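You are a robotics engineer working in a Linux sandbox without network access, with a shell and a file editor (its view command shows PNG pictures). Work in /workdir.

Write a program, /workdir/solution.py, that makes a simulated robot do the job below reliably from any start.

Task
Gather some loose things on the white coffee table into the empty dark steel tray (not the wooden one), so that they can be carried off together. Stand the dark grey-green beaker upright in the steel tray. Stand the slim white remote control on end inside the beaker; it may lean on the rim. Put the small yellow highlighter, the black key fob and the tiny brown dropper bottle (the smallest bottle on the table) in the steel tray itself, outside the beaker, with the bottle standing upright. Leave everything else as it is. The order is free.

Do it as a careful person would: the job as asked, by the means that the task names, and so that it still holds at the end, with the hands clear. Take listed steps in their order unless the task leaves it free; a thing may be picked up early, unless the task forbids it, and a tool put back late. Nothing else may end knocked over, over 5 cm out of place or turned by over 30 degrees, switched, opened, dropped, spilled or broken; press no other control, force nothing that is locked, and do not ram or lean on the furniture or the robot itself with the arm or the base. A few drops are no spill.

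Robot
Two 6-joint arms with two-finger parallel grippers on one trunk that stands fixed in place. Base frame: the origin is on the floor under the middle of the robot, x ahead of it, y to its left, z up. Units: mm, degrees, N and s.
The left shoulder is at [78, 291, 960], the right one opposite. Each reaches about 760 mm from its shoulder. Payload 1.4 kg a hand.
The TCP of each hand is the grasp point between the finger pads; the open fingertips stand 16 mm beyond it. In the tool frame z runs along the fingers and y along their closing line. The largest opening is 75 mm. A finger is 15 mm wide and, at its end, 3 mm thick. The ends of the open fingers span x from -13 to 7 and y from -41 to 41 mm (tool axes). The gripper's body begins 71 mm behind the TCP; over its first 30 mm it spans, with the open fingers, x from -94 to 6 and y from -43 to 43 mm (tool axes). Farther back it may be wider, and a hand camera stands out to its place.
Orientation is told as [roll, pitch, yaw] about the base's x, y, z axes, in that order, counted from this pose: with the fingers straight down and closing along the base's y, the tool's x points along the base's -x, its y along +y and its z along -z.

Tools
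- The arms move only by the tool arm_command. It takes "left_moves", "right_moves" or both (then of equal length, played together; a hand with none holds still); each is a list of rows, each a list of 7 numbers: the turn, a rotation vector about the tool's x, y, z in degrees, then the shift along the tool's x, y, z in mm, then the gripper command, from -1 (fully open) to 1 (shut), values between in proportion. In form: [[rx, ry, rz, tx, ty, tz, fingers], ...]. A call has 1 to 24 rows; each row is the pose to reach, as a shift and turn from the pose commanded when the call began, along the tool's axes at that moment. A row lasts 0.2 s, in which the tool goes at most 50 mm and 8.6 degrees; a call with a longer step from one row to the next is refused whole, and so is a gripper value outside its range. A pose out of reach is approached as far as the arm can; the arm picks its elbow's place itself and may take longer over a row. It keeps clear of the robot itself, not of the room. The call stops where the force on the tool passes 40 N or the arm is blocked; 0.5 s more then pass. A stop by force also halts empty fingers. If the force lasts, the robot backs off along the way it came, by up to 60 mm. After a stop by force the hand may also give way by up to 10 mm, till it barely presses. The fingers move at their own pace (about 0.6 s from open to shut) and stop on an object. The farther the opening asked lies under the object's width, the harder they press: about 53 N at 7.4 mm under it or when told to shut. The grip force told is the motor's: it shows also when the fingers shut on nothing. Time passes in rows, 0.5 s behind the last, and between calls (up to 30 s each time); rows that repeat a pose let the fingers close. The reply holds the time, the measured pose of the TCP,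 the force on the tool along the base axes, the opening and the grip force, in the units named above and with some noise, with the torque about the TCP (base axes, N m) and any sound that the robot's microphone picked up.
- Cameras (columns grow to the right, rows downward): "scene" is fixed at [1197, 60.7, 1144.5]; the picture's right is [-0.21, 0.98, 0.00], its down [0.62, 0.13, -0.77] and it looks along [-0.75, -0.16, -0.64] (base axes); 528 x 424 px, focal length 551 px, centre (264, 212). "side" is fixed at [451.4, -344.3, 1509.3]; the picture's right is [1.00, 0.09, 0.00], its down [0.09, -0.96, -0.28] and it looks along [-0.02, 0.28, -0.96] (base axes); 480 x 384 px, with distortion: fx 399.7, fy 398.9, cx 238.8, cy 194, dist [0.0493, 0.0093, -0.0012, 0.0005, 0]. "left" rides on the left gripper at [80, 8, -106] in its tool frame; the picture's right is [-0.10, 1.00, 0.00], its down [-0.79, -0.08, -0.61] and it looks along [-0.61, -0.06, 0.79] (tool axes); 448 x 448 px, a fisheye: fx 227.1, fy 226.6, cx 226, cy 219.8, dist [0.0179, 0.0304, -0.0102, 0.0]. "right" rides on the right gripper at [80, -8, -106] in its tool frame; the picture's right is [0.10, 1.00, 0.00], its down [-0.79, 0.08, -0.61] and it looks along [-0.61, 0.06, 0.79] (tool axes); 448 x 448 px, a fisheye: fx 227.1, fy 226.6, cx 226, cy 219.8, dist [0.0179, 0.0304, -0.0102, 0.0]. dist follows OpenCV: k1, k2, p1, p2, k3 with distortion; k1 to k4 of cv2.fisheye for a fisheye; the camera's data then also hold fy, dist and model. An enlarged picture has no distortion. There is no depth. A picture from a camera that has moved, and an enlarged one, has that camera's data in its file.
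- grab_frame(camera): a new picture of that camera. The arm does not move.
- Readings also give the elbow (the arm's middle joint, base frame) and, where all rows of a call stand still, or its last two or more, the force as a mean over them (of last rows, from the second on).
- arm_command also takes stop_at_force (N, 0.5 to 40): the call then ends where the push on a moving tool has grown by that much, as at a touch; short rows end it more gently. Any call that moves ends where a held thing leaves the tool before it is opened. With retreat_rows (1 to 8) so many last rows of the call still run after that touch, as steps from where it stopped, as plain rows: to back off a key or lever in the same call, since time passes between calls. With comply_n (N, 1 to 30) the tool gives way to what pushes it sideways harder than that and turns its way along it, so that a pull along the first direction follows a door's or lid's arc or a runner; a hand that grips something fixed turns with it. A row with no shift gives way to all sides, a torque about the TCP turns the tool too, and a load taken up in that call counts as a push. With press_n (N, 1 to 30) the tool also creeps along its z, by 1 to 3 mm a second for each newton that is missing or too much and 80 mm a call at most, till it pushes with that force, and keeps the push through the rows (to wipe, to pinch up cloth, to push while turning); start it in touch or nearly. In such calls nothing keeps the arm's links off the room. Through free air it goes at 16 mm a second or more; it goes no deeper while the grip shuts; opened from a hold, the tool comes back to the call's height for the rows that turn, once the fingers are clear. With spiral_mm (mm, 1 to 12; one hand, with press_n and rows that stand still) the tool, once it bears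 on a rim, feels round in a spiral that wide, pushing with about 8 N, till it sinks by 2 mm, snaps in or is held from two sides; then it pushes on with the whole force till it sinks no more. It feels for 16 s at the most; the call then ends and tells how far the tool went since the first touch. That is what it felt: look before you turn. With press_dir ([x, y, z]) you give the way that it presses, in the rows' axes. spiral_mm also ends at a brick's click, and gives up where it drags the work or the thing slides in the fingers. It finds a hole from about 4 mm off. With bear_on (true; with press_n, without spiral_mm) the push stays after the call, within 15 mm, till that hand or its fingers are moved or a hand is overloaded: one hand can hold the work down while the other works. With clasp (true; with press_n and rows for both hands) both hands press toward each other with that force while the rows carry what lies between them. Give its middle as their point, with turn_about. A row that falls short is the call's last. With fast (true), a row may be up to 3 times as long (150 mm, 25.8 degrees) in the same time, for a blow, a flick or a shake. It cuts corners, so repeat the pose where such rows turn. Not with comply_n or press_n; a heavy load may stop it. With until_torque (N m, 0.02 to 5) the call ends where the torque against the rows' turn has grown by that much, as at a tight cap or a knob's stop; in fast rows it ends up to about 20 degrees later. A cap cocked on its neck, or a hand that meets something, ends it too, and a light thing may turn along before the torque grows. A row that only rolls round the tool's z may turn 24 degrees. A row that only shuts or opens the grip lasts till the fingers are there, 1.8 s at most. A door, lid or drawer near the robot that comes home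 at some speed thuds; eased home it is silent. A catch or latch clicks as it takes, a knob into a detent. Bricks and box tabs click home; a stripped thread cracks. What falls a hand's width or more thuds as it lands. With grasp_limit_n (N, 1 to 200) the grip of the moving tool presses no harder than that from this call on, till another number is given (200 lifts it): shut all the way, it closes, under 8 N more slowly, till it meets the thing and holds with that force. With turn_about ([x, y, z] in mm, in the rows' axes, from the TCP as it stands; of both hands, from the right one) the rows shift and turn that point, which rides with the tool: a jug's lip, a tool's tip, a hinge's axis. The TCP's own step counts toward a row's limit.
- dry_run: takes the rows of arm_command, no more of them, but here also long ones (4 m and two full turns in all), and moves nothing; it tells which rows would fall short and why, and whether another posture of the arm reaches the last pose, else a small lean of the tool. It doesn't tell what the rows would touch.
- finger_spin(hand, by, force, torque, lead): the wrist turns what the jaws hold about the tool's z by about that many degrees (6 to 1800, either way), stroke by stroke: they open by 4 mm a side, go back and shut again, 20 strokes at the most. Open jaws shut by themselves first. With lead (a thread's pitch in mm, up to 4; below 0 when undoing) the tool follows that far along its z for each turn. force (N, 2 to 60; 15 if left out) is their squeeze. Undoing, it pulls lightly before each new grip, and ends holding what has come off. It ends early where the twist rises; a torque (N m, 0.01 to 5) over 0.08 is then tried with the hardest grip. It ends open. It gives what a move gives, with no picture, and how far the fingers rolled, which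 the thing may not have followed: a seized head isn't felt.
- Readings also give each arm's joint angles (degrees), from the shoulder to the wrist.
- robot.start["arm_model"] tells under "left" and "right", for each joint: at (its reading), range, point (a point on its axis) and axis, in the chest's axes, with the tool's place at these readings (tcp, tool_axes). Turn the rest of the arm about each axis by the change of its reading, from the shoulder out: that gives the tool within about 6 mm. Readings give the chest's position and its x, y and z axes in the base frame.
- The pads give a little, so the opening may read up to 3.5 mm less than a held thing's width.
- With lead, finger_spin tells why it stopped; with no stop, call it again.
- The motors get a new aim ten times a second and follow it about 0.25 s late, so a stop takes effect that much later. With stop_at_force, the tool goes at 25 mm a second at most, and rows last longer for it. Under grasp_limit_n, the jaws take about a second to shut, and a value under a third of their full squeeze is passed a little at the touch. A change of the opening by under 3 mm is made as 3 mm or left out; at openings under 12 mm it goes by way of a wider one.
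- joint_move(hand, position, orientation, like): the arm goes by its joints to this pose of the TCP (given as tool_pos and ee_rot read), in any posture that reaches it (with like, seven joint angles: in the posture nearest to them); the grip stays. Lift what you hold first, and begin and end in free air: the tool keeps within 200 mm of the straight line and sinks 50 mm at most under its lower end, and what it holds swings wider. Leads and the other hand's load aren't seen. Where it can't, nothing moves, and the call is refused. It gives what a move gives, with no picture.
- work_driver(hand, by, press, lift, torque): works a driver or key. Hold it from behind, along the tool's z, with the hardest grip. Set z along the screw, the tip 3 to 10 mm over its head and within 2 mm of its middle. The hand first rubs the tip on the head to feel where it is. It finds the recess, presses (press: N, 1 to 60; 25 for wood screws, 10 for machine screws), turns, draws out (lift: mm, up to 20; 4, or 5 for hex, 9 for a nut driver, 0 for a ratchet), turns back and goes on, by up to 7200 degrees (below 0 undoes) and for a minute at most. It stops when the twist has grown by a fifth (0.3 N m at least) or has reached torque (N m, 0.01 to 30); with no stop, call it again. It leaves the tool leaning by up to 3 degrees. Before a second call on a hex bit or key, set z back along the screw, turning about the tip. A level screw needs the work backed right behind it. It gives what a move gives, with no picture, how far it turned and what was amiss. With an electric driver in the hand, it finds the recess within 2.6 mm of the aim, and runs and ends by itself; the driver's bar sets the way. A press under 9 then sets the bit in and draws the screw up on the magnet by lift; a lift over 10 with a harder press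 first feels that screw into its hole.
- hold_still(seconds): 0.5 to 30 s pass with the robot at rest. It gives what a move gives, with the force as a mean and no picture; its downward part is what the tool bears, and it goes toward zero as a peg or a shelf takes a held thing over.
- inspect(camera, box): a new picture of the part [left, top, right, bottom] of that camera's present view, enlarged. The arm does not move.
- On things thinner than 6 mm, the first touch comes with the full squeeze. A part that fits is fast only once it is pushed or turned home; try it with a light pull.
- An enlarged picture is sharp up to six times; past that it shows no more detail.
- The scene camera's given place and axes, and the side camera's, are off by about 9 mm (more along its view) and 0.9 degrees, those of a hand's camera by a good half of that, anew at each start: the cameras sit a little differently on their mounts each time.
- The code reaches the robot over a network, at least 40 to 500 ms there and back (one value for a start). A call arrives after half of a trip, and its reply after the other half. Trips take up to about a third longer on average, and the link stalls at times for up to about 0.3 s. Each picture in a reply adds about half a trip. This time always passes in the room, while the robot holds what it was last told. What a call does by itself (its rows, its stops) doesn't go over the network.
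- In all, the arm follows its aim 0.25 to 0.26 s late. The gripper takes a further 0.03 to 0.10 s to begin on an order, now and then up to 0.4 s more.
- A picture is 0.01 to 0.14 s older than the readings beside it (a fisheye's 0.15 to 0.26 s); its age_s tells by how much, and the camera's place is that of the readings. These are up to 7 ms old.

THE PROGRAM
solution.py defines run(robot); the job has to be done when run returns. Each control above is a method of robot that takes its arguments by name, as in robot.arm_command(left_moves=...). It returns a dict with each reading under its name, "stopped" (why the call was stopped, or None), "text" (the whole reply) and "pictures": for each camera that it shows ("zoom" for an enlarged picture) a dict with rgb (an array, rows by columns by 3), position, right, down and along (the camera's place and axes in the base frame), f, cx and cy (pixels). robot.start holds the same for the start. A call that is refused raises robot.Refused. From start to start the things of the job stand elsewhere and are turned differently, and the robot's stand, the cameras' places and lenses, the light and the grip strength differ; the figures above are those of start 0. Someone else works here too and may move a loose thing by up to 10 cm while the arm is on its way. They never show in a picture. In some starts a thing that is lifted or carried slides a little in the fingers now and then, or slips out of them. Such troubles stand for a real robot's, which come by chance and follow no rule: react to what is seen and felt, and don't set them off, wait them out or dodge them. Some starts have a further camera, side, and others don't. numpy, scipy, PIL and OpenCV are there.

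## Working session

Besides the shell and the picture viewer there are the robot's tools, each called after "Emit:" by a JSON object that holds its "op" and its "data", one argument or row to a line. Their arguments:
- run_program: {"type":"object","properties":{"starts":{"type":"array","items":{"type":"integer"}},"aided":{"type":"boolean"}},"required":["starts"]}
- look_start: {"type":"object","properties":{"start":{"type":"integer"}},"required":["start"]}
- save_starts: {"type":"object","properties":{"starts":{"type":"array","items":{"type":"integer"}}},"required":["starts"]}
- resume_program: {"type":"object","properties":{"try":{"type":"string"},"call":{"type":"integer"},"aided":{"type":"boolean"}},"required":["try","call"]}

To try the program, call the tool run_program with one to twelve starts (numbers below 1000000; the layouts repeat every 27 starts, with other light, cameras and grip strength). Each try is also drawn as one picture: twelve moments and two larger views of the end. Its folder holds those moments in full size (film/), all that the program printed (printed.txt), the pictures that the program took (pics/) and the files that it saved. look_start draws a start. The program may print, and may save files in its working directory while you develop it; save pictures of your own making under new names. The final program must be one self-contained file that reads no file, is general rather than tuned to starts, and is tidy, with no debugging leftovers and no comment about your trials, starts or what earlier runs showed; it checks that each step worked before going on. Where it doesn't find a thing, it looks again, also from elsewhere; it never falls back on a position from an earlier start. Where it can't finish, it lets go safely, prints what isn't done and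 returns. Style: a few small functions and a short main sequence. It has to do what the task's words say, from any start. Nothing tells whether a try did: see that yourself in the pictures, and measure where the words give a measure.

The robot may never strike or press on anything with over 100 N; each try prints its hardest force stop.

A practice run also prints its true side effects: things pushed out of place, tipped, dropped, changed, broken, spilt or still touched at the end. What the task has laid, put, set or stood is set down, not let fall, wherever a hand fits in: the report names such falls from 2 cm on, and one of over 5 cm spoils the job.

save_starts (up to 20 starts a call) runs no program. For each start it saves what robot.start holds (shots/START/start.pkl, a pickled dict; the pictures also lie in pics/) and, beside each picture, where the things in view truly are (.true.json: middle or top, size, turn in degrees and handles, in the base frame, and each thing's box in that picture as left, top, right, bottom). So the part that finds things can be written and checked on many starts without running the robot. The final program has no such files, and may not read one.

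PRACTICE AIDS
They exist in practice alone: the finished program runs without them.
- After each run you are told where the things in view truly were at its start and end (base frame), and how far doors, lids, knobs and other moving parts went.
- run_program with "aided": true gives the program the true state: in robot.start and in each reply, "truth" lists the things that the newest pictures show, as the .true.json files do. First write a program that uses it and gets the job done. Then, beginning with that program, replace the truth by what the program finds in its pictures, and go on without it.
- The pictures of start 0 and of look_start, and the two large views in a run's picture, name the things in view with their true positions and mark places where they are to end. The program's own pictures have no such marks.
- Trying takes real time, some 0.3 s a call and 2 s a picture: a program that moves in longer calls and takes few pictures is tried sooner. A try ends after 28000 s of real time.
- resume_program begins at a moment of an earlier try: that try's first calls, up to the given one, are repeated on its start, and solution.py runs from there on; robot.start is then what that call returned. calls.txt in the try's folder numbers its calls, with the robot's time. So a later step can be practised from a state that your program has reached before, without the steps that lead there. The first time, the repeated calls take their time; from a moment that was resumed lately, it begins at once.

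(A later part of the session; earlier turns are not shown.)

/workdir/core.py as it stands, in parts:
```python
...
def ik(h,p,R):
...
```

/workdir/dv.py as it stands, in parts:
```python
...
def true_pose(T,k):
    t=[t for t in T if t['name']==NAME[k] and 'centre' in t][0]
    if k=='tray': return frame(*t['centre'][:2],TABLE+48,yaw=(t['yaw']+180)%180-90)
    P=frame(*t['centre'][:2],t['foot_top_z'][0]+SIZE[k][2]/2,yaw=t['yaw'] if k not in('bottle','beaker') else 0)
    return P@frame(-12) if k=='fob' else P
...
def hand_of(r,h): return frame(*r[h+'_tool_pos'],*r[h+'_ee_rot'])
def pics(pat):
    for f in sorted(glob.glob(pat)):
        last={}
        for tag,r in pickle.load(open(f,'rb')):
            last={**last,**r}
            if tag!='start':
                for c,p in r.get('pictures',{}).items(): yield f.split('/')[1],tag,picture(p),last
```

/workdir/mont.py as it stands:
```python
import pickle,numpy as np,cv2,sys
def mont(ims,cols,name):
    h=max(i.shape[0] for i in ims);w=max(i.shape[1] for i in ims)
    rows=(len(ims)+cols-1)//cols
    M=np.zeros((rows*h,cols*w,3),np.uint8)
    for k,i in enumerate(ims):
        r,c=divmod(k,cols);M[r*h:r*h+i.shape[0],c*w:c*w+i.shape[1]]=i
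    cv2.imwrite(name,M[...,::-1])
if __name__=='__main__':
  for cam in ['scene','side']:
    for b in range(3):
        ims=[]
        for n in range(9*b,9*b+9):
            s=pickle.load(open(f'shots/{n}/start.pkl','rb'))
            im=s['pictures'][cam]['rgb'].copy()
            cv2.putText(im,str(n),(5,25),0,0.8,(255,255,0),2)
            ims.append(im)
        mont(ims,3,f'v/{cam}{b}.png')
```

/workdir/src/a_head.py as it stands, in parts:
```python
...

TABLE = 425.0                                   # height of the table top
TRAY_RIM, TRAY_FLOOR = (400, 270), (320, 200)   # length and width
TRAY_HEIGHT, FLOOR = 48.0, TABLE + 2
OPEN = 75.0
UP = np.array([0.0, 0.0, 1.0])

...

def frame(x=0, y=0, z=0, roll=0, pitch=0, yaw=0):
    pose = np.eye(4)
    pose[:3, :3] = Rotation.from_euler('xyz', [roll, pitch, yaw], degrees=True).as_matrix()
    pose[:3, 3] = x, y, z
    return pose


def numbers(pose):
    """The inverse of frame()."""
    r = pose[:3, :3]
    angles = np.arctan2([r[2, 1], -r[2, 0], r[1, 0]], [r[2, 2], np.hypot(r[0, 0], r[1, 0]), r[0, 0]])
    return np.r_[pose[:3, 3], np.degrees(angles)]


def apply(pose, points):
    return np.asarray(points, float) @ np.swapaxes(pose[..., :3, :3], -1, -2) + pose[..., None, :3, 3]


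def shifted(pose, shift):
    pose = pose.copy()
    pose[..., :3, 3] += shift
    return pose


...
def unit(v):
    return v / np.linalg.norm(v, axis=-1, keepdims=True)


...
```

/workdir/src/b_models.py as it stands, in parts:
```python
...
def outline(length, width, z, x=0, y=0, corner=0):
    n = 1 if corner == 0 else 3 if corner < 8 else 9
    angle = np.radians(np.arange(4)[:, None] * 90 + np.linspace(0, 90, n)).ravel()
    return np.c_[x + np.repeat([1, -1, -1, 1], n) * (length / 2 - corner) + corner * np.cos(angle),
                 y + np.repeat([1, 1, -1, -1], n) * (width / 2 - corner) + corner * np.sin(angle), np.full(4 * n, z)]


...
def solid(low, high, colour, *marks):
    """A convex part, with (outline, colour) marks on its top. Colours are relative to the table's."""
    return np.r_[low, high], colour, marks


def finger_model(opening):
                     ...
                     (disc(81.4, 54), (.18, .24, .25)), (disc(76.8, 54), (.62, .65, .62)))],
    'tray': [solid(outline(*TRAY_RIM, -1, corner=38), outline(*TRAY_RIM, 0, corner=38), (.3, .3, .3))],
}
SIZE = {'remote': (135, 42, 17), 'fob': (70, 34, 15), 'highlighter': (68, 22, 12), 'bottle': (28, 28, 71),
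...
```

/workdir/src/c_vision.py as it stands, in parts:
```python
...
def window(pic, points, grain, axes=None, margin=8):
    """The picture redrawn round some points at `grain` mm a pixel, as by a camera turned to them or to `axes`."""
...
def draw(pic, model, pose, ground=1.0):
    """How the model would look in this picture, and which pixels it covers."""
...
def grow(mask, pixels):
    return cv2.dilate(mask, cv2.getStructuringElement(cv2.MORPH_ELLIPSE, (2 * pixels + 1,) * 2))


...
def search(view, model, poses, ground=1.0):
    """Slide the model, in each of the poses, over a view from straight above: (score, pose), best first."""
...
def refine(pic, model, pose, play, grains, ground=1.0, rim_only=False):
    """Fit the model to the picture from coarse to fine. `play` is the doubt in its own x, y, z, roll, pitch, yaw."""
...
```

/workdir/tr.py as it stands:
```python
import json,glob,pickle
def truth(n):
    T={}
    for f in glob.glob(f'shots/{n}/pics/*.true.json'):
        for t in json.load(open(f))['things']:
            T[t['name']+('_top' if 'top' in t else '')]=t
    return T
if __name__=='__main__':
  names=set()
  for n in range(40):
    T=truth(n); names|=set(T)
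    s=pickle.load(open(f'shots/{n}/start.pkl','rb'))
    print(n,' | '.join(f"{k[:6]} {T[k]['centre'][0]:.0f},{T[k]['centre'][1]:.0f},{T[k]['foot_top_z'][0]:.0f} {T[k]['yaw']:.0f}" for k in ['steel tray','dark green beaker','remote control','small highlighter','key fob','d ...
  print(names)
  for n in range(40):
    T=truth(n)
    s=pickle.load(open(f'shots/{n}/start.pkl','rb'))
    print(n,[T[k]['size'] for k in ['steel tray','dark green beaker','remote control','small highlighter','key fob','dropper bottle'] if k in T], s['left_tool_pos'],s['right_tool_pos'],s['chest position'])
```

View /workdir/v/g.png

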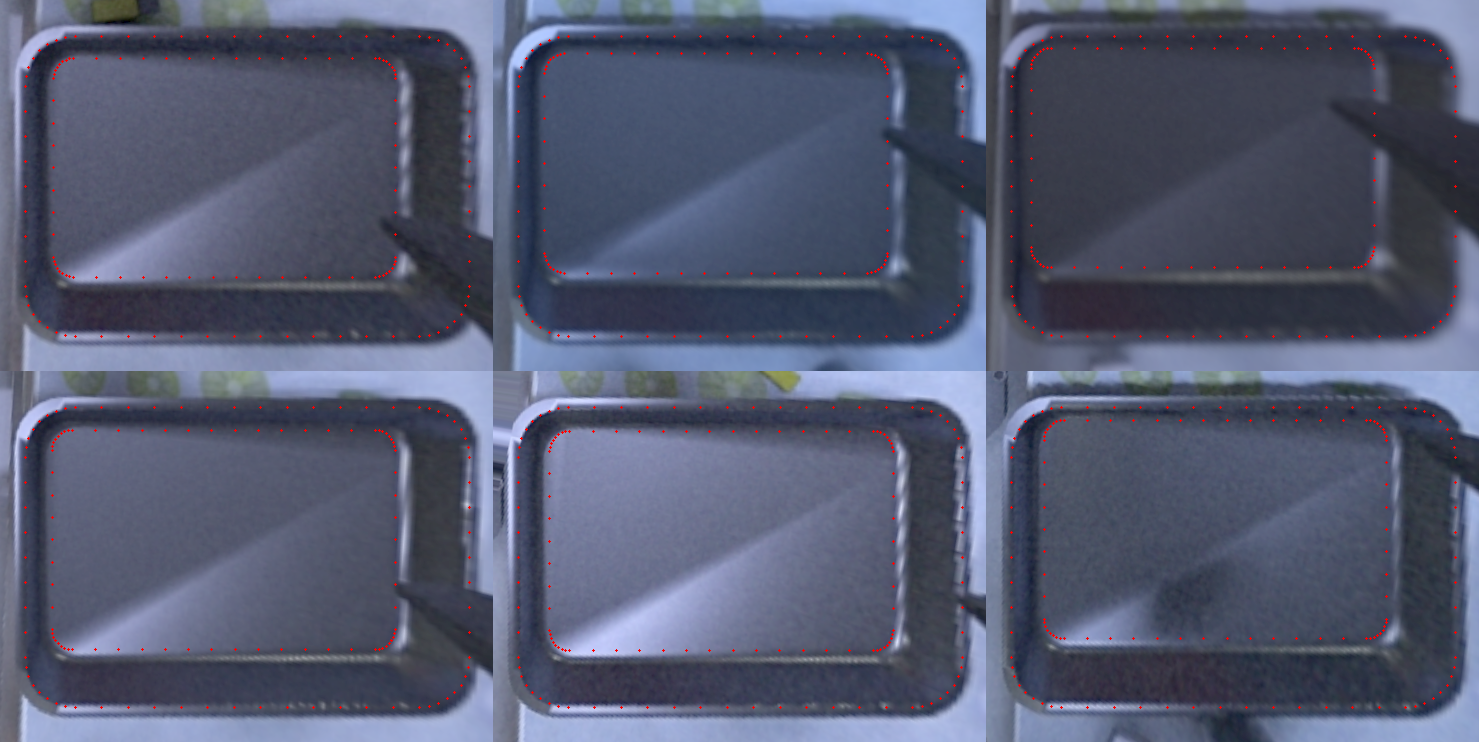

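```bash
cd /workdir && cat > t2.py <<'EOF'
from dv import *
from tr import truth
mount=pickle.load(open('v/mount.pkl','rb')); cams=pickle.load(open('v/cams.pkl','rb'))
L=[x for x in pics('runs/006_start*/log.pkl') if x[1].startswith('look')]
V={'plain':([solid(outline(414,283,-3,corner=50),outline(414,283,-2,corner=50),(.3,.3,.3))],True),
   'floor':([solid(outline(414,283,-3,corner=50),outline(414,283,-2,corner=50),(.3,.3,.3),(outline(350,226,-45,corner=22),(.38,.38,.38)))],False),
   'floor+rim':([solid(outline(414,283,-3,corner=50),outline(414,283,-2,corner=50),(.38,.38,.38),(outline(396,266,-1,corner=42),(.3,.3,.3)),(outline(350,226,-45,corner=22),(.38,.38,.38)))],False)}
for name,(M,ro) in V.items():
  print(name)
  for run,tag,pic,r in L:
        h=tag[5:]; H=hand_of(r,h); t0=time.time()
        pic=pic._replace(pose=shifted(pic.pose,-H[:3,:3]@mount[run,h]))
        pic=pic._replace(seen=1-grow(draw(pic,finger_model(75),H)[1],4))
        view=window(pic,outline(640,640,TABLE+48,540,0),5,LOOK_DOWN)
        s0,T0=search(view,M,[frame(540,0,TABLE+48,yaw=a) for a in range(-16,17,4)])[0]
        s,T=refine(pic,M,T0,[20,20,10,4,4,5],(6,3,1.5),rim_only=ro)
        tt=true_pose(list(truth(int(run.split('start')[1])).values()),'tray')
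        ex=numbers(cams[run]@inv(pic.pose)@T)-numbers(tt) if h=='left' else ''
        print(' ',run[9:],h[0],round(s0,2),(numbers(T0)-numbers(tt))[[0,1,5]],round(s,2),numbers(T)-numbers(tt),round(time.time()-t0,1),ex)
EOF
python t2.py
```

```text
plain
  11 r 0.53 [32.  -9.5  0. ] 0.71 [ 22.9 -19.6   6.7   3.6  -2.7  -1.8] 2.1 
  11 l 0.56 [ 21.9 -11.6   0. ] 0.75 [17.5 -9.9  3.1 -2.7 -3.2  2.4] 2.5 [ 3.7 -0.9 -1.8 -1.8 -1.2  1.2]
  13 r 0.58 [ -7.2 -10.1   4. ] 0.72 [-13.2 -13.6   8.    0.2   0.6   2.5] 2.0 
  13 l 0.57 [  7.9 -12.2  -4. ] 0.71 [ 1.9 -3.6  8.6 -3.6 -0.  -3.2] 2.4 [ 2.5  9.6  5.9 -2.3  0.5 -1.7]
  17 r 0.48 [-37.2 -15.    4. ] 0.61 [-48.7 -12.    9.7  -5.7  -1.3   1.5] 2.0 
  17 l 0.48 [-58.   28.4   0. ] 0.65 [-57.6  26.   -1.8   0.9  -0.8  -1.2] 1.4 [-37.2  20.1  17.9  -1.   -3.5   1.1]
  2 r 0.5 [  7.9 -10.1  -4. ] 0.66 [ -2.9 -18.8   7.2   4.4   0.1  -3.9] 2.4 
  2 l 0.52 [-7.2  2.8 -4. ] 0.76 [-5.3 -1.7 -6.7 -0.4 -0.  -1.5] 1.5 [ 2.3  0.1  2.4 -1.1 -0.5  0.9]
  5 r 0.54 [-13.  -14.5   0. ] 0.72 [ -9.9 -16.8  -3.7   4.3   1.4   1.2] 1.3 
  5 l 0.52 [-12.1  -2.1   4. ] 0.73 [-5.  -1.9 -5.5 -1.9  2.2  3.1] 2.4 [ 3.2 -2.   0.4 -0.8 -0.4  1.1]
  9 r 0.59 [22.   5.5  0. ] 0.63 [19.2  8.6  5.3 -1.1 -0.1  0.3] 2.7 
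  9 l 0.54 [ 7.  -1.5  0. ] 0.71 [ 3.4  5.2 -0.6 -5.9 -2.2 -0.2] 2.0 [-1.6 12.3 -2.1 -4.9 -1.8 -0.4]
floor
  11 r 0.57 [32.  -9.5  0. ] 0.46 [ 23.2 -19.1   6.4   3.7  -2.2  -2.1] 2.3 
  11 l 0.65 [ 16.9 -11.6   0. ] 0.46 [ 17.9 -11.    4.   -1.8  -2.9   2.2] 1.8 [ 4.1 -2.  -1.  -1.  -0.9  1.1]
  13 r 0.64 [ -7.2 -10.1   4. ] 0.49 [ -8.1 -12.5   7.1   0.1   2.1   2.6] 1.6 
  13 l 0.66 [  2.9 -17.2  -4. ] 0.5 [  2.4 -15.1   7.1  -0.2  -0.1  -0.9] 2.4 [ 3.3 -1.8  4.2  1.   0.4  0.6]
  17 r 0.53 [-23.  -14.5   0. ] 0.55 [-3.4 -5.1 -8.5 -2.3  4.2  1.8] 2.0 
  17 l 0.54 [-57.1  27.8  -4. ] 0.42 [-55.8  25.5  -1.7   1.4   0.3  -1.4] 1.7 [-35.4  19.6  18.1  -0.5  -2.3   0.9]
  2 r 0.58 [ 7.9 -5.1 -4. ] 0.47 [ 10.1 -15.4   1.8   4.7   1.9  -3.2] 3.3 
  2 l 0.62 [-7.2 -2.2 -4. ] 0.5 [-4.6 -3.7 -5.9  0.9  0.5 -1.6] 1.9 [ 3.  -1.8  3.2  0.2 -0.   0.9]
  5 r 0.61 [-13.  -14.5   0. ] 0.47 [-10.1 -14.9  -6.2   3.8   0.9   1. ] 1.7 
  5 l 0.63 [-7.1 -2.1  4. ] 0.47 [-4.5 -2.8 -4.9 -1.2  2.2  2.9] 3.0 [ 3.6 -3.   1.  -0.1 -0.4  0.9]
  9 r 0.66 [22.  10.5  0. ] 0.47 [20.7 11.6 -5.  -1.7 -2.6  0.7] 1.9 
  9 l 0.63 [12.  -6.5  0. ] 0.41 [  5.8 -10.4  -1.8  -0.1  -2.7   0.5] 2.4 [ 0.8 -3.3 -3.5  0.9 -2.3  0.3]
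floor+rim
  11 r 0.56 [32.  -9.5  0. ] 0.52 [ 24.6 -18.1   8.7   3.2  -1.6  -1.7] 2.2 
  11 l 0.66 [ 16.9 -11.6   0. ] 0.5 [15.5 -8.6  5.  -2.7 -3.5  1.6] 1.6 [ 1.7  0.4  0.2 -1.8 -1.6  0.5]
  13 r 0.65 [ -7.2 -10.1   4. ] 0.56 [ -4.6 -10.8   3.7   1.1   2.1   2.9] 2.3 
  13 l 0.66 [  2.9 -17.2  -4. ] 0.54 [  1.1 -13.3   6.2  -1.6  -1.2  -1.2] 1.1 [ 2.   0.   3.3 -0.4 -0.7  0.3]
  17 r 0.55 [-18.   -9.5   0. ] 0.59 [-14.2  -5.5  -3.4  -3.1   3.    2. ] 1.2 
  17 l 0.56 [-58.   28.4   0. ] 0.44 [-56.1  26.    1.4   1.7   0.6  -1.4] 1.3 [-35.8  20.3  21.2  -0.2  -2.1   0.9]
  2 r 0.58 [ 7.9 -5.1 -4. ] 0.52 [  3.2 -16.8   8.4   3.7   1.5  -3.3] 2.1 
  2 l 0.64 [-8.  -1.7  0. ] 0.55 [-5.1 -1.3 -5.7 -0.6  0.3 -2.3] 1.7 [ 2.4  0.5  3.4 -1.2 -0.2  0.2]
  5 r 0.63 [-13.  -14.5   0. ] 0.53 [ -7.8 -15.6  -0.9   3.5   2.6   1.7] 2.5 
  5 l 0.64 [-7.1 -2.1  4. ] 0.51 [-7.5 -0.2 -2.7 -1.8  2.2  2.3] 2.1 [ 0.6 -0.3  3.1 -0.7 -0.4  0.3]
  9 r 0.67 [22.  10.5  0. ] 0.55 [24.1  4.3  6.5  0.5  0.9 -0.6] 2.8 
  9 l 0.63 [12.  -6.5  0. ] 0.48 [ 0.9 -8.6 -0.3 -1.3 -3.3  0.8] 1.7 [-4.1 -1.5 -2.  -0.2 -3.   0.6]
```

```bash
cd /workdir
python - <<'EOF'
import re
p='/workdir/src/a_head.py'; s=open(p).read()
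s=s.replace("""TABLE = 425.0                                   # height of the table top
TRAY_RIM, TRAY_FLOOR = (400, 270), (320, 200)   # length and width
TRAY_HEIGHT, FLOOR = 48.0, TABLE + 2
OPEN = 75.0
""","""TABLE, FLOOR, RIM = 425.0, 427.0, 473.0         # heights of the table top and of the tray's floor and rim
TRAY_RIM, TRAY_FLOOR = (414, 283), (346, 220)   # length and width
OPEN = 75.0
SIDES = {'left': 1, 'right': -1}
""")
s=s.replace('''def frame(x=0, y=0, z=0, roll=0, pitch=0, yaw=0):
    pose = np.eye(4)
    pose[:3, :3] = Rotation.from_euler('xyz', [roll, pitch, yaw], degrees=True).as_matrix()
    pose[:3, 3] = x, y, z
    return pose
''','''def frame(x=0, y=0, z=0, roll=0, pitch=0, yaw=0):
    """A pose, or an array of poses where the arguments are arrays."""
    six = np.stack(np.broadcast_arrays(x, y, z, roll, pitch, yaw), -1).astype(float)
    pose = np.tile(np.eye(4), (six.size // 6, 1, 1))
    pose[:, :3, :3] = Rotation.from_euler('xyz', six.reshape(-1, 6)[:, 3:], degrees=True).as_matrix()
    pose[:, :3, 3] = six.reshape(-1, 6)[:, :3]
    return pose.reshape(*six.shape[:-1], 4, 4)


def combine(*factors):
    """All products of one pose from each of the factors."""
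    poses = np.eye(4)[None]
    for factor in factors:
        poses = (poses[:, None] @ np.reshape(factor, (1, -1, 4, 4))).reshape(-1, 4, 4)
    return poses
''')
open(p,'w').write(s)
p='/workdir/src/b_models.py'; s=open(p).read()
s=s.replace("""    'tray': [solid(outline(*TRAY_RIM, -1, corner=38), outline(*TRAY_RIM, 0, corner=38), (.3, .3, .3))],
""","""    'tray': [solid(outline(*TRAY_RIM, -3, corner=50), outline(*TRAY_RIM, -2, corner=50), (.38, .38, .38),
                   (outline(396, 266, -1, corner=42), (.3, .3, .3)),
                   (outline(350, 226, FLOOR - RIM, corner=22), (.38, .38, .38)))],
""")
open(p,'w').write(s)
EOF
sed -i 's/TABLE+48/RIM/' dv.py
cat > src/d_arm.py <<'EOF'
# ---------------------------------------------------------------- what the arms can reach

def shoulder(side):
    return frame(60, 300 * SIDES[side], 960)


def bearing(side, poses):
    """The direction from the shoulder to the poses."""
    way = poses[..., :3, 3] - shoulder(side)[:3, 3]
    return np.degrees(np.arctan2(way[..., 1], way[..., 0]))


def slack(side, poses):
    """How many degrees the joints stay from their nearest limit in these poses of the hand; below 0: out of reach."""
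    upper, fore = 264, 252.2
    wrist = apply(poses, [WRIST])[..., 0, :] - shoulder(side)[:3, 3]
    out = unit(wrist * [1, 1, 0])
    r, across, z = (np.einsum('...i,...ij->j...', axis, poses[..., :3, :3]) for axis in (out, np.cross(UP, out), UP))
    lean = np.arctan2(-r[2], z[2])
    far, high = (wrist * out).sum(-1) - 20 - 74 * np.sin(lean), wrist[..., 2] + 74 * np.cos(lean)
    span = np.hypot(far, high)
    rise = np.arctan2(high, far) + np.arccos(np.clip((upper ** 2 + span ** 2 - fore ** 2) / (2 * upper * span), -1, 1))
    drop = np.arctan2(high - upper * np.sin(rise), far - upper * np.cos(rise))
    ahead = r * np.cos(lean) + z * np.sin(lean)
    rise, drop, lean, sideways, roll = np.degrees(
        [rise, drop, lean, np.arcsin(across[2].clip(-1, 1)), np.arctan2(ahead[1], ahead[0])])
    return np.min([rise + 28, (rise - drop - 12) / 2, 160 - rise + drop, 88 - abs(drop + 76.25 - lean),
                   88 - abs(sideways), 118 - abs(roll)], 0)


WRIST = [44, 0, 166.3]
EOF
cat > t4.py <<'EOF'
from dv import *
import core
rng=np.random.default_rng(0)
for i in range(6):
    n=[rng.uniform(300,600),rng.uniform(0,300),rng.uniform(430,600),*rng.uniform(-40,40,2),rng.uniform(-100,100)]
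    P=frame(*n); print(round(float(slack('left',P)),1),core.ik('left',P[:3,3],P[:3,:3]@core.DOWN))
rs=np.arange(380,680,2.)
print('max r of fingertip at z=440, slack>=1; rows pitch, cols spin 0,30,60,90,110')
for pitch in range(20,80,10):
    row=[]
    for spin in (0,30,60,90,110):
        P=frame(60+rs,300,440)@frame(pitch=-pitch)@frame(yaw=spin)@frame(z=16)
        ok=slack('left',P)>=1; row.append(rs[ok].max() if ok.any() else 0)
    print(pitch,row)
print('TCP max r, spin 0; rows z, cols pitch 0..50')
for z in (436,460,480,500,527,600):
    print(z,[ (lambda ok: rs[ok].max() if ok.any() else 0)(slack('left',frame(60+rs,300,z,0,-p))>=1) for p in range(0,51,10)])
print({tuple(np.round(pickle.load(open(f'shots/{n}/start.pkl','rb'))['chest position'])) for n in range(40)})
EOF
python t4.py | sed 's/np.float64//g'
```

```text
-0.1 [ -18.1  118.1   63.3  -45.1  -12.1 -114.5]
23.9 [-27.5  94.1  92.6 -37.   30.7  88.5]
-6.0 None
9.7 [-10.  108.3  67.8  -6.9 -31.1 -46.2]
-10.6 None
-6.0 None
max r of fingertip at z=440, slack>=1; rows pitch, cols spin 0,30,60,90,110
20 [(504.0), (508.0), (518.0), (534.0), (546.0)]
30 [(540.0), (544.0), (550.0), (558.0), (564.0)]
40 [(566.0), (566.0), (566.0), (566.0), (562.0)]
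50 [(574.0), (570.0), (560.0), (538.0), (510.0)]
60 [(548.0), (538.0), 0, 0, 0]
70 [0, 0, 0, 0, 0]
TCP max r, spin 0; rows z, cols pitch 0..50
436 [(402.0), (446.0), (486.0), (518.0), (538.0), (540.0)]
460 [(416.0), (462.0), (502.0), (536.0), (564.0), (574.0)]
480 [(428.0), (472.0), (512.0), (548.0), (576.0), (594.0)]
500 [(438.0), (482.0), (522.0), (558.0), (588.0), (610.0)]
527 [(450.0), (494.0), (534.0), (572.0), (602.0), (624.0)]
600 [(474.0), (516.0), (558.0), (596.0), (630.0), (658.0)]
{((0.0), (-0.0), (960.0))}
```

```bash
cd /workdir && python -c "
import pickle
s=pickle.load(open('shots/0/start.pkl','rb'))
m=s['arm_model']['left']
print(m if not isinstance(m,dict) else '\n'.join(f'{k}: {v}' for k,v in m.items()))
"; cat > t4.py <<'EOF'
from dv import *
from tr import truth
for n in range(27):
    T=list(truth(n).values()); s=f'{n}: '
    for k in ('fob','highlighter'):
        P=true_pose(T,k); o=apply(P,outline(SIZE[k][0],SIZE[k][1],0,corner=8))
        s+=f"{k[:3]} r={gap(P,shoulder('left')):.0f} near={np.hypot(o[:,0]-60,o[:,1]-300).min():.0f} a={(numbers(P)[5]-bearing('left',P)+180)%360-180:.0f}  "
    print(s,end='|' if n%2==0 else '\n')
EOF
python t4.py
```

```text
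at: [26.48, 43.31, 0.0, 97.79, 38.16, 90.38, 26.28]
range: [[-148.0, 173.0], [-88.0, 118.0], [0.0, 0.0], [2.0, 175.0], [-88.0, 88.0], [2.0, 178.0], [-118.0, 118.0]]
point: [[60.0, 300.0, -40.9], [77.9, 291.1, 0.0], [77.9, 291.1, 0.0], [240.0, 210.3, 192.1], [419.5, 120.9, 39.1], [455.7, 102.9, -34.4], [420.8, 120.5, -70.2]]
axis: [[0.0, 0.0, -1.0], [0.446, 0.8951, 0.0], [0.0, 0.0, 0.0], [0.446, 0.8951, 0.0], [0.446, 0.8951, 0.0], [0.895, -0.4459, 0.0128], [-0.0145, -0.0002, 0.9999]]
slides: [False, False, False, False, False, False, False]
tcp: [378.7, 120.7, -201.8]
tool_axes: [[-0.9999, 0.0035, -0.0145], [0.0035, 1.0, 0.0003], [0.0145, 0.0002, -0.9999]]
0: fob r=586 near=557 a=58  hig r=391 near=358 a=-19  |1: fob r=509 near=473 a=16  hig r=522 near=491 a=-36  
2: fob r=583 near=555 a=64  hig r=416 near=404 a=86  |3: fob r=574 near=540 a=46  hig r=413 near=383 a=144  
4: fob r=558 near=523 a=179  hig r=414 near=389 a=-126  |5: fob r=531 near=497 a=-136  hig r=489 near=457 a=153  
6: fob r=571 near=535 a=-5  hig r=432 near=398 a=-11  |7: fob r=577 near=553 a=-108  hig r=462 near=448 a=81  
8: fob r=440 near=404 a=-158  hig r=485 near=458 a=49  |9: fob r=598 near=562 a=27  hig r=432 near=409 a=60  
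10: fob r=587 near=552 a=-177  hig r=451 near=420 a=-35  |11: fob r=546 near=511 a=-143  hig r=400 near=368 a=27  
12: fob r=580 near=544 a=-175  hig r=467 near=444 a=-59  |13: fob r=408 near=372 a=23  hig r=575 near=549 a=-52  
14: fob r=554 near=521 a=134  hig r=402 near=373 a=137  |15: fob r=589 near=566 a=-73  hig r=378 near=350 a=134  
16: fob r=551 near=515 a=172  hig r=437 near=409 a=-47  |17: fob r=598 near=562 a=175  hig r=424 near=402 a=65  
18: fob r=520 near=485 a=-151  hig r=390 near=356 a=-10  |19: fob r=532 near=498 a=137  hig r=336 near=320 a=78  
20: fob r=590 near=553 a=-22  hig r=393 near=373 a=113  |21: fob r=546 near=510 a=-162  hig r=480 near=446 a=173  
22: fob r=574 near=537 a=21  hig r=356 near=325 a=-33  |23: fob r=566 near=532 a=137  hig r=482 near=471 a=90  
24: fob r=564 near=547 a=91  hig r=513 near=500 a=85  |25: fob r=576 near=540 a=31  hig r=401 near=369 a=24  
26: fob r=427 near=391 a=-155  hig r=487 near=464 a=62  |
```

```bash
cd /workdir && cat > src/e_hand.py <<'EOF'
# ---------------------------------------------------------------- driving one hand

def path(*stops, step=40):
    """Poses a row apart, from the first of the stops through the others."""
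    rows = []
    for a, b in zip(map(numbers, stops), map(numbers, stops[1:])):
        count = int(max(np.linalg.norm((b - a)[:3]) / step, np.linalg.norm((b - a)[3:]) / 6)) + 1
        rows.append(np.linspace(a, b, count + 1)[1:])
    return frame(*np.concatenate(rows).T)


class Hand:
    def __init__(self, robot, side):
        self.robot, self.side, self.reading = robot, side, robot.start
        self.asked = OPEN
        self.mount = np.zeros(3)

    @property
    def pose(self):
        return frame(*self.reading[self.side + '_tool_pos'], *self.reading[self.side + '_ee_rot'])

    @property
    def opening(self):
        return self.reading[self.side + '_opening']

    def send(self, steps):
        """Play poses that are counted from the hand as it stands."""
        rows = np.c_[Rotation.from_matrix(steps[:, :3, :3]).as_rotvec(degrees=True), steps[:, :3, 3]]
        rows = np.c_[rows * [-1, 1, -1, -1, 1, -1], np.full(len(rows), 1 - 2 * self.asked / OPEN)]
        self.reading = self.robot.arm_command(**{self.side + '_moves': rows.tolist()})
        return not self.reading['stopped']

    def move(self, *stops, step=40):
        """Go through the poses; False if the arm was stopped on the way."""
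        rows = np.r_[self.pose[None], path(self.pose, *stops, step=step)]
        return all(self.send(inv(rows[i]) @ rows[i + 1:i + 25]) for i in range(0, len(rows) - 1, 24))

    def grip(self, opening):
        self.asked = min(opening, OPEN)
        self.send(np.eye(4)[None])

    def settle(self):
        self.reading = self.robot.hold_still(seconds=.5)
EOF
cat > solution.py <<'EOF'
import sys; sys.path.insert(0,'/workdir')
from dv import *
def run(robot):
    sys.stdout=open('out.txt','w')
    T=robot.start['truth']; P=true_pose(T,'fob')
    h=Hand(robot,'left'); S=shoulder('left')
    def rep(tag):
        print(tag,numbers(h.pose),'tip r %.0f z %.0f'%(np.hypot(*(tip(h.pose)-S[:3,3])[:2]),tip(h.pose)[2]),'q2',h.reading['left_joint angles'][1],'F',h.reading['left_contact_force'],h.reading['stopped'] or '')
    tip=lambda H: apply(H,[[-7,0,-16]])[0]
    o=apply(P,outline(70-16,34-16,7.5,corner=4)); rr=np.hypot(o[:,0]-60,o[:,1]-300); spot=o[rr.argmin()]
    az=bearing('left',frame(*spot)); print('spot',spot,rr.min(),numbers(P))
    G=frame(*spot,0,-45,az)@frame(7,0,16); print('slack',slack('left',G))
    h.grip(0)
    h.move(shifted(h.pose,[0,0,max(0,620-h.pose[2,3])]),shifted(G,[0,0,130]),shifted(G,[0,0,35])); rep('hover')
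    h.settle(); robot.grab_frame(camera='left')
    h.move(G,step=10); rep('touch')
    out=np.array([np.cos(np.radians(az)),np.sin(np.radians(az)),0])
    h.move(shifted(h.pose,[0,0,-8]-3*out),step=4); rep('press')
    robot.grab_frame(camera='left')
    for i in range(3):
        h.move(shifted(h.pose,-25*out),step=8); rep('drag')
    robot.grab_frame(camera='left')
    h.move(shifted(h.pose,[0,0,80])); rep('up')
    r=robot.grab_frame(camera='left')
    print('after',numbers(true_pose(r['truth'],'fob')))
    sys.stdout.flush()
EOF
```

```text
(no output)
```

Emit:
{"op": "run_program", "data": {
  "starts": [9,15,17],
  "aided": true
}}

```text
start 9: the program ran to its end; ended at 15 s after 13 calls; force stops 0; side effects: none; picture: runs/007_start9/film.png
truly, at the start (base frame, mm): dark green beaker middle [507.0, -287.0, 479.0], turned 89.0 degrees; steel tray top [490.0, -90.0, 427.0], turned -90.0 degrees; remote control middle [378.0, -354.0, 433.0], turned 65.0 degrees; tea cup top [507.0, -287.0, 430.0], turned 89.0 degrees; small highlighter middle [445.0, 104.0, 431.0], turned 33.0 degrees; key fob middle [648.0, 141.0, 432.0], turned 11.0 degrees; dropper bottle middle [330.0, 140.0, 459.0], turned -90.0 degrees; lid middle [330.0, 140.0, 488.0], turned -90.0 degrees; tall red tea tin lid middle [417.0, 335.0, 667.0], turned -92.0 degrees; tall red tea tin middle [417.0, 335.0, 569.0], turned -92.0 degrees; round red tea caddy lid middle [586.0, 324.0, 634.0], turned -90.0 degrees; steel tray middle [490.0, -90.0, 449.0], turned -90.0 degrees; round red tea caddy middle [586.0, 324.0, 548.0], turned -90.0 degrees; orange tea tin lid middle [414.0, 429.0, 630.0], turned -92.0 degrees; slim red tea caddy lid middle [539.0, 412.0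, 614.0], turned -90.0 degrees; orange tea tin middle [414.0, 429.0, 548.0], turned -92.0 degrees
truly, at the end (base frame, mm): dark green beaker middle [507.0, -287.0, 479.0], turned 89.0 degrees; steel tray top [490.0, -90.0, 427.0], turned -90.0 degrees; remote control middle [378.0, -354.0, 433.0], turned 65.0 degrees; tea cup top [507.0, -287.0, 430.0], turned 89.0 degrees; small highlighter middle [445.0, 104.0, 431.0], turned 33.0 degrees; key fob middle [650.0, 141.0, 432.0], turned 11.0 degrees; dropper bottle middle [330.0, 140.0, 459.0], turned -90.0 degrees; round red tea caddy middle [586.0, 324.0, 548.0], turned -90.0 degrees; lid middle [330.0, 140.0, 488.0], turned -90.0 degrees; tall red tea tin middle [417.0, 335.0, 569.0], turned -92.0 degrees; round red tea caddy lid middle [586.0, 324.0, 634.0], turned -90.0 degrees; slim red tea caddy middle [539.0, 412.0, 537.0], turned -90.0 degrees; tall red tea tin lid middle [417.0, 335.0, 667.0], turned -92.0 degrees; slim red tea caddy lid middle [539.0, 412.0, 614.0], turned -90.0 degrees; steel tray middle [490.0, -90.0, 449.0], turned -90.0 degrees; orange tea tin middle [414.0, 429.0, 548.0], turned -92.0 degrees

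start 15: the program ran to its end; ended at 14 s after 13 calls; force stops 0; side effects: none; picture: runs/007_start15/film.png
truly, at the start (base frame, mm): dark green beaker middle [577.0, -373.0, 479.0], turned -163.0 degrees; steel tray top [496.0, -54.0, 427.0], turned -92.0 degrees; remote control middle [402.0, -272.0, 433.0], turned 41.0 degrees; tea cup top [577.0, -373.0, 430.0], turned -163.0 degrees; small highlighter middle [427.0, 210.0, 431.0], turned 120.0 degrees; key fob middle [636.0, 159.0, 432.0], turned -86.0 degrees; dropper bottle middle [330.0, 190.0, 459.0], turned -90.0 degrees; lid middle [330.0, 190.0, 488.0], turned -90.0 degrees; tall red tea tin lid middle [417.0, 385.0, 667.0], turned -92.0 degrees; tall red tea tin middle [417.0, 385.0, 569.0], turned -92.0 degrees; round red tea caddy lid middle [586.0, 374.0, 634.0], turned -90.0 degrees; steel tray middle [496.0, -54.0, 449.0], turned -92.0 degrees; round red tea caddy middle [586.0, 374.0, 548.0], turned -90.0 degrees; orange tea tin lid middle [414.0, 479.0, 630.0], turned -92.0 degrees; slim red tea caddy lid middle [539.0, 461.0, 614.0], turned -90.0 degrees; orange tea tin middle [414.0, 479.0, 548.0], turned -92.0 degrees
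truly, at the end (base frame, mm): dark green beaker middle [577.0, -373.0, 479.0], turned -163.0 degrees; steel tray top [496.0, -54.0, 427.0], turned -92.0 degrees; remote control middle [402.0, -272.0, 433.0], turned 41.0 degrees; small highlighter middle [427.0, 210.0, 431.0], turned 120.0 degrees; key fob middle [570.0, 175.0, 432.0], turned -83.0 degrees; dropper bottle middle [330.0, 190.0, 459.0], turned -90.0 degrees; round red tea caddy middle [586.0, 374.0, 548.0], turned -90.0 degrees; round red tea caddy lid middle [586.0, 374.0, 634.0], turned -90.0 degrees; lid middle [330.0, 190.0, 488.0], turned -90.0 degrees; tall red tea tin middle [417.0, 385.0, 569.0], turned -92.0 degrees; slim red tea caddy middle [539.0, 461.0, 537.0], turned -90.0 degrees; tall red tea tin lid middle [417.0, 385.0, 667.0], turned -92.0 degrees; slim red tea caddy lid middle [539.0, 461.0, 614.0], turned -90.0 degrees; steel tray middle [496.0, -54.0, 449.0], turned -92.0 degrees; orange tea tin middle [414.0, 479.0, 548.0], turned -92.0 degrees; navy box middle [777.0, 394.0, 480.0], turned -80.0 degrees

start 17: the program ran to its end; ended at 18 s after 13 calls; force stops 0; side effects: none; picture: runs/007_start17/film.png
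truly, at the start (base frame, mm): dark green beaker middle [658.0, -367.0, 479.0], turned 168.0 degrees; steel tray top [590.0, -90.0, 427.0], turned -90.0 degrees; remote control middle [499.0, -353.0, 433.0], turned -87.0 degrees; tea cup top [658.0, -367.0, 430.0], turned 168.0 degrees; small highlighter middle [473.0, 206.0, 431.0], turned 52.0 degrees; key fob middle [617.0, 119.0, 432.0], turned 157.0 degrees; dropper bottle middle [430.0, 140.0, 459.0], turned -90.0 degrees; tall red tea tin lid middle [517.0, 335.0, 667.0], turned -92.0 degrees; lid middle [430.0, 140.0, 488.0], turned -90.0 degrees; tall red tea tin middle [517.0, 335.0, 569.0], turned -92.0 degrees; orange tea tin lid middle [514.0, 429.0, 630.0], turned -92.0 degrees; round red tea caddy lid middle [686.0, 324.0, 634.0], turned -90.0 degrees; orange tea tin middle [514.0, 429.0, 548.0], turned -92.0 degrees; slim red tea caddy lid middle [639.0, 412.0, 614.0], turned -90.0 degrees; round red tea caddy middle [686.0, 324.0, 548.0], turned -90.0 degrees; steel tray middle [590.0, -90.0, 449.0], turned -90.0 degrees
truly, at the end (base frame, mm): dark green beaker middle [658.0, -367.0, 479.0], turned 168.0 degrees; steel tray top [590.0, -90.0, 427.0], turned -90.0 degrees; remote control middle [499.0, -353.0, 433.0], turned -87.0 degrees; small highlighter middle [473.0, 206.0, 431.0], turned 52.0 degrees; key fob middle [617.0, 119.0, 432.0], turned 157.0 degrees; dropper bottle middle [430.0, 140.0, 459.0], turned -90.0 degrees; lid middle [430.0, 140.0, 488.0], turned -90.0 degrees; tall red tea tin middle [517.0, 335.0, 569.0], turned -92.0 degrees; tall red tea tin lid middle [517.0, 335.0, 667.0], turned -92.0 degrees; round red tea caddy middle [686.0, 324.0, 548.0], turned -90.0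 degrees; steel tray middle [590.0, -90.0, 449.0], turned -90.0 degrees; round red tea caddy lid middle [686.0, 324.0, 634.0], turned -90.0 degrees; orange tea tin middle [514.0, 429.0, 548.0], turned -92.0 degrees; slim red tea caddy middle [639.0, 412.0, 537.0], turned -90.0 degrees; orange tea tin lid middle [514.0, 429.0, 630.0], turned -92.0 degrees; slim red tea caddy lid middle [639.0, 412.0, 614.0], turned -90.0 degrees
```

```bash
cd /workdir && cat runs/007_start*/out.txt; ls runs/007_start9/pics; python -c "
from mont import *
import glob
ims=[]
for n in (9,15,17):
    for f in sorted(glob.glob(f'runs/007_start{n}/pics/*left.png'))[1:4]:
        im=cv2.imread(f)[...,::-1]; ims.append(cv2.resize((255*(im[110:290,110:340]/255)**.6).astype(np.uint8),None,fx=1.8,fy=1.8))
mont(ims,3,'v/g.png')"
```

```text
spot [624.6 193.3 440. ] 574.577026742143 [635.2 171.  432.5   0.   -0.  -86. ]
slack 0.7777913978718125
hover [622.  192.5 497.4  -0.3 -45.9 -10.2] tip r 579 z 481 q2 104.1 F [-9.0, 1.7, 9.3] 
touch [621.6 193.8 460.1   0.1 -45.6 -10.9] tip r 578 z 444 q2 116.6 F [-9.5, 2.2, 10.3] 
press [621.1 194.  459.7   0.1 -45.4 -10.9] tip r 578 z 443 q2 116.6 F [-7.0, 0.8, 6.9] 
drag [599.7 198.1 460.3   0.1 -46.7 -11. ] tip r 556 z 444 q2 110.2 F [6.6, -2.1, -5.3] 
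drag [574.3 203.8 460.2   0.1 -46.6 -11. ] tip r 530 z 444 q2 106.2 F [4.8, -2.4, -4.4] 
drag [551.1 207.5 459.9   0.1 -46.7 -11. ] tip r 507 z 444 q2 103.9 F [3.1, -0.9, -4.1] 
up [543.7 210.  531.    0.1 -44.4 -11. ] tip r 498 z 515 q2 86.7 F [1.9, -1.6, -5.2] 
after [568.5 186.9 432.5   0.   -0.  -83. ]
spot [601.2 120.3 440. ] 570.3038096227103 [628.  114.3 432.5   0.   -0.  157. ]
slack 2.5272265098426843
hover [600.4 118.5 497.    0.2 -45.6 -18.2] tip r 577 z 481 q2 103.8 F [-7.6, 2.8, 8.8] 
touch [592.4 123.5 456.    0.3 -45.  -18.7] tip r 567 z 440 q2 114.6 F [-9.2, 2.3, 10.7] 
press [588.8 124.6 447.2   0.3 -44.8 -18.7] tip r 563 z 431 q2 116.9 F [-4.2, 0.4, 5.0] 
drag [555.5 135.4 434.7   0.3 -43.5 -18.7] tip r 528 z 418 q2 112.6 F [4.5, -1.5, -7.0] 
drag [530.9 143.3 435.4   0.3 -43.3 -18.8] tip r 502 z 419 q2 108.8 F [2.5, -1.5, -5.2] 
drag [507.5 151.2 435.    0.3 -43.3 -18.7] tip r 477 z 419 q2 106.8 F [1.6, -1.7, -3.7] 
up [509.7 152.6 515.4   0.3 -43.5 -18.8] tip r 479 z 499 q2 88.7 F [1.8, -1.1, -5.7] 
after [628.  114.3 432.5   0.   -0.  157. ]
spot [609.4 141.5 440. ] 571.7896231909122 [636.2 138.7 432.5   0.   -0.   11. ]
slack 1.9641880230705624
hover [608.1 141.7 497.3   0.2 -45.6 -16.1] tip r 577 z 481 q2 103.7 F [-9.3, 2.7, 8.9] 
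touch [605.2 142.5 456.5   0.2 -45.5 -16.2] tip r 574 z 440 q2 116.5 F [-10.0, 1.7, 11.4] 
press [606.1 141.6 455.9   0.2 -46.4 -16.3] tip r 575 z 440 q2 116.8 F [3.4, -2.0, -0.3] 
drag [571.1 152.2 441.5   0.1 -45.  -16.3] tip r 538 z 425 q2 112.5 F [1.2, -0.6, -2.5] 
drag [545.7 159.3 441.3   0.1 -44.8 -16.3] tip r 512 z 425 q2 108.7 F [6.0, -2.9, -7.3] 
drag [520.6 166.4 440.7   0.1 -44.5 -16.3] tip r 486 z 424 q2 106.4 F [2.5, -1.7, -4.9] 
up [517.5 167.5 516.    0.1 -43.4 -16.3] tip r 482 z 500 q2 88.7 F [2.9, -1.0, -6.2] 
after [638.2 138.7 432.5   0.   -0.   11. ]
000_left.json
000_left.png
000_right.json
000_right.png
000_scene.json
000_scene.png
000_side.json
000_side.png
005_left.json
005_left.png
008_left.json
008_left.png
013_left.json
013_left.png
015_left.json
015_left.png
```

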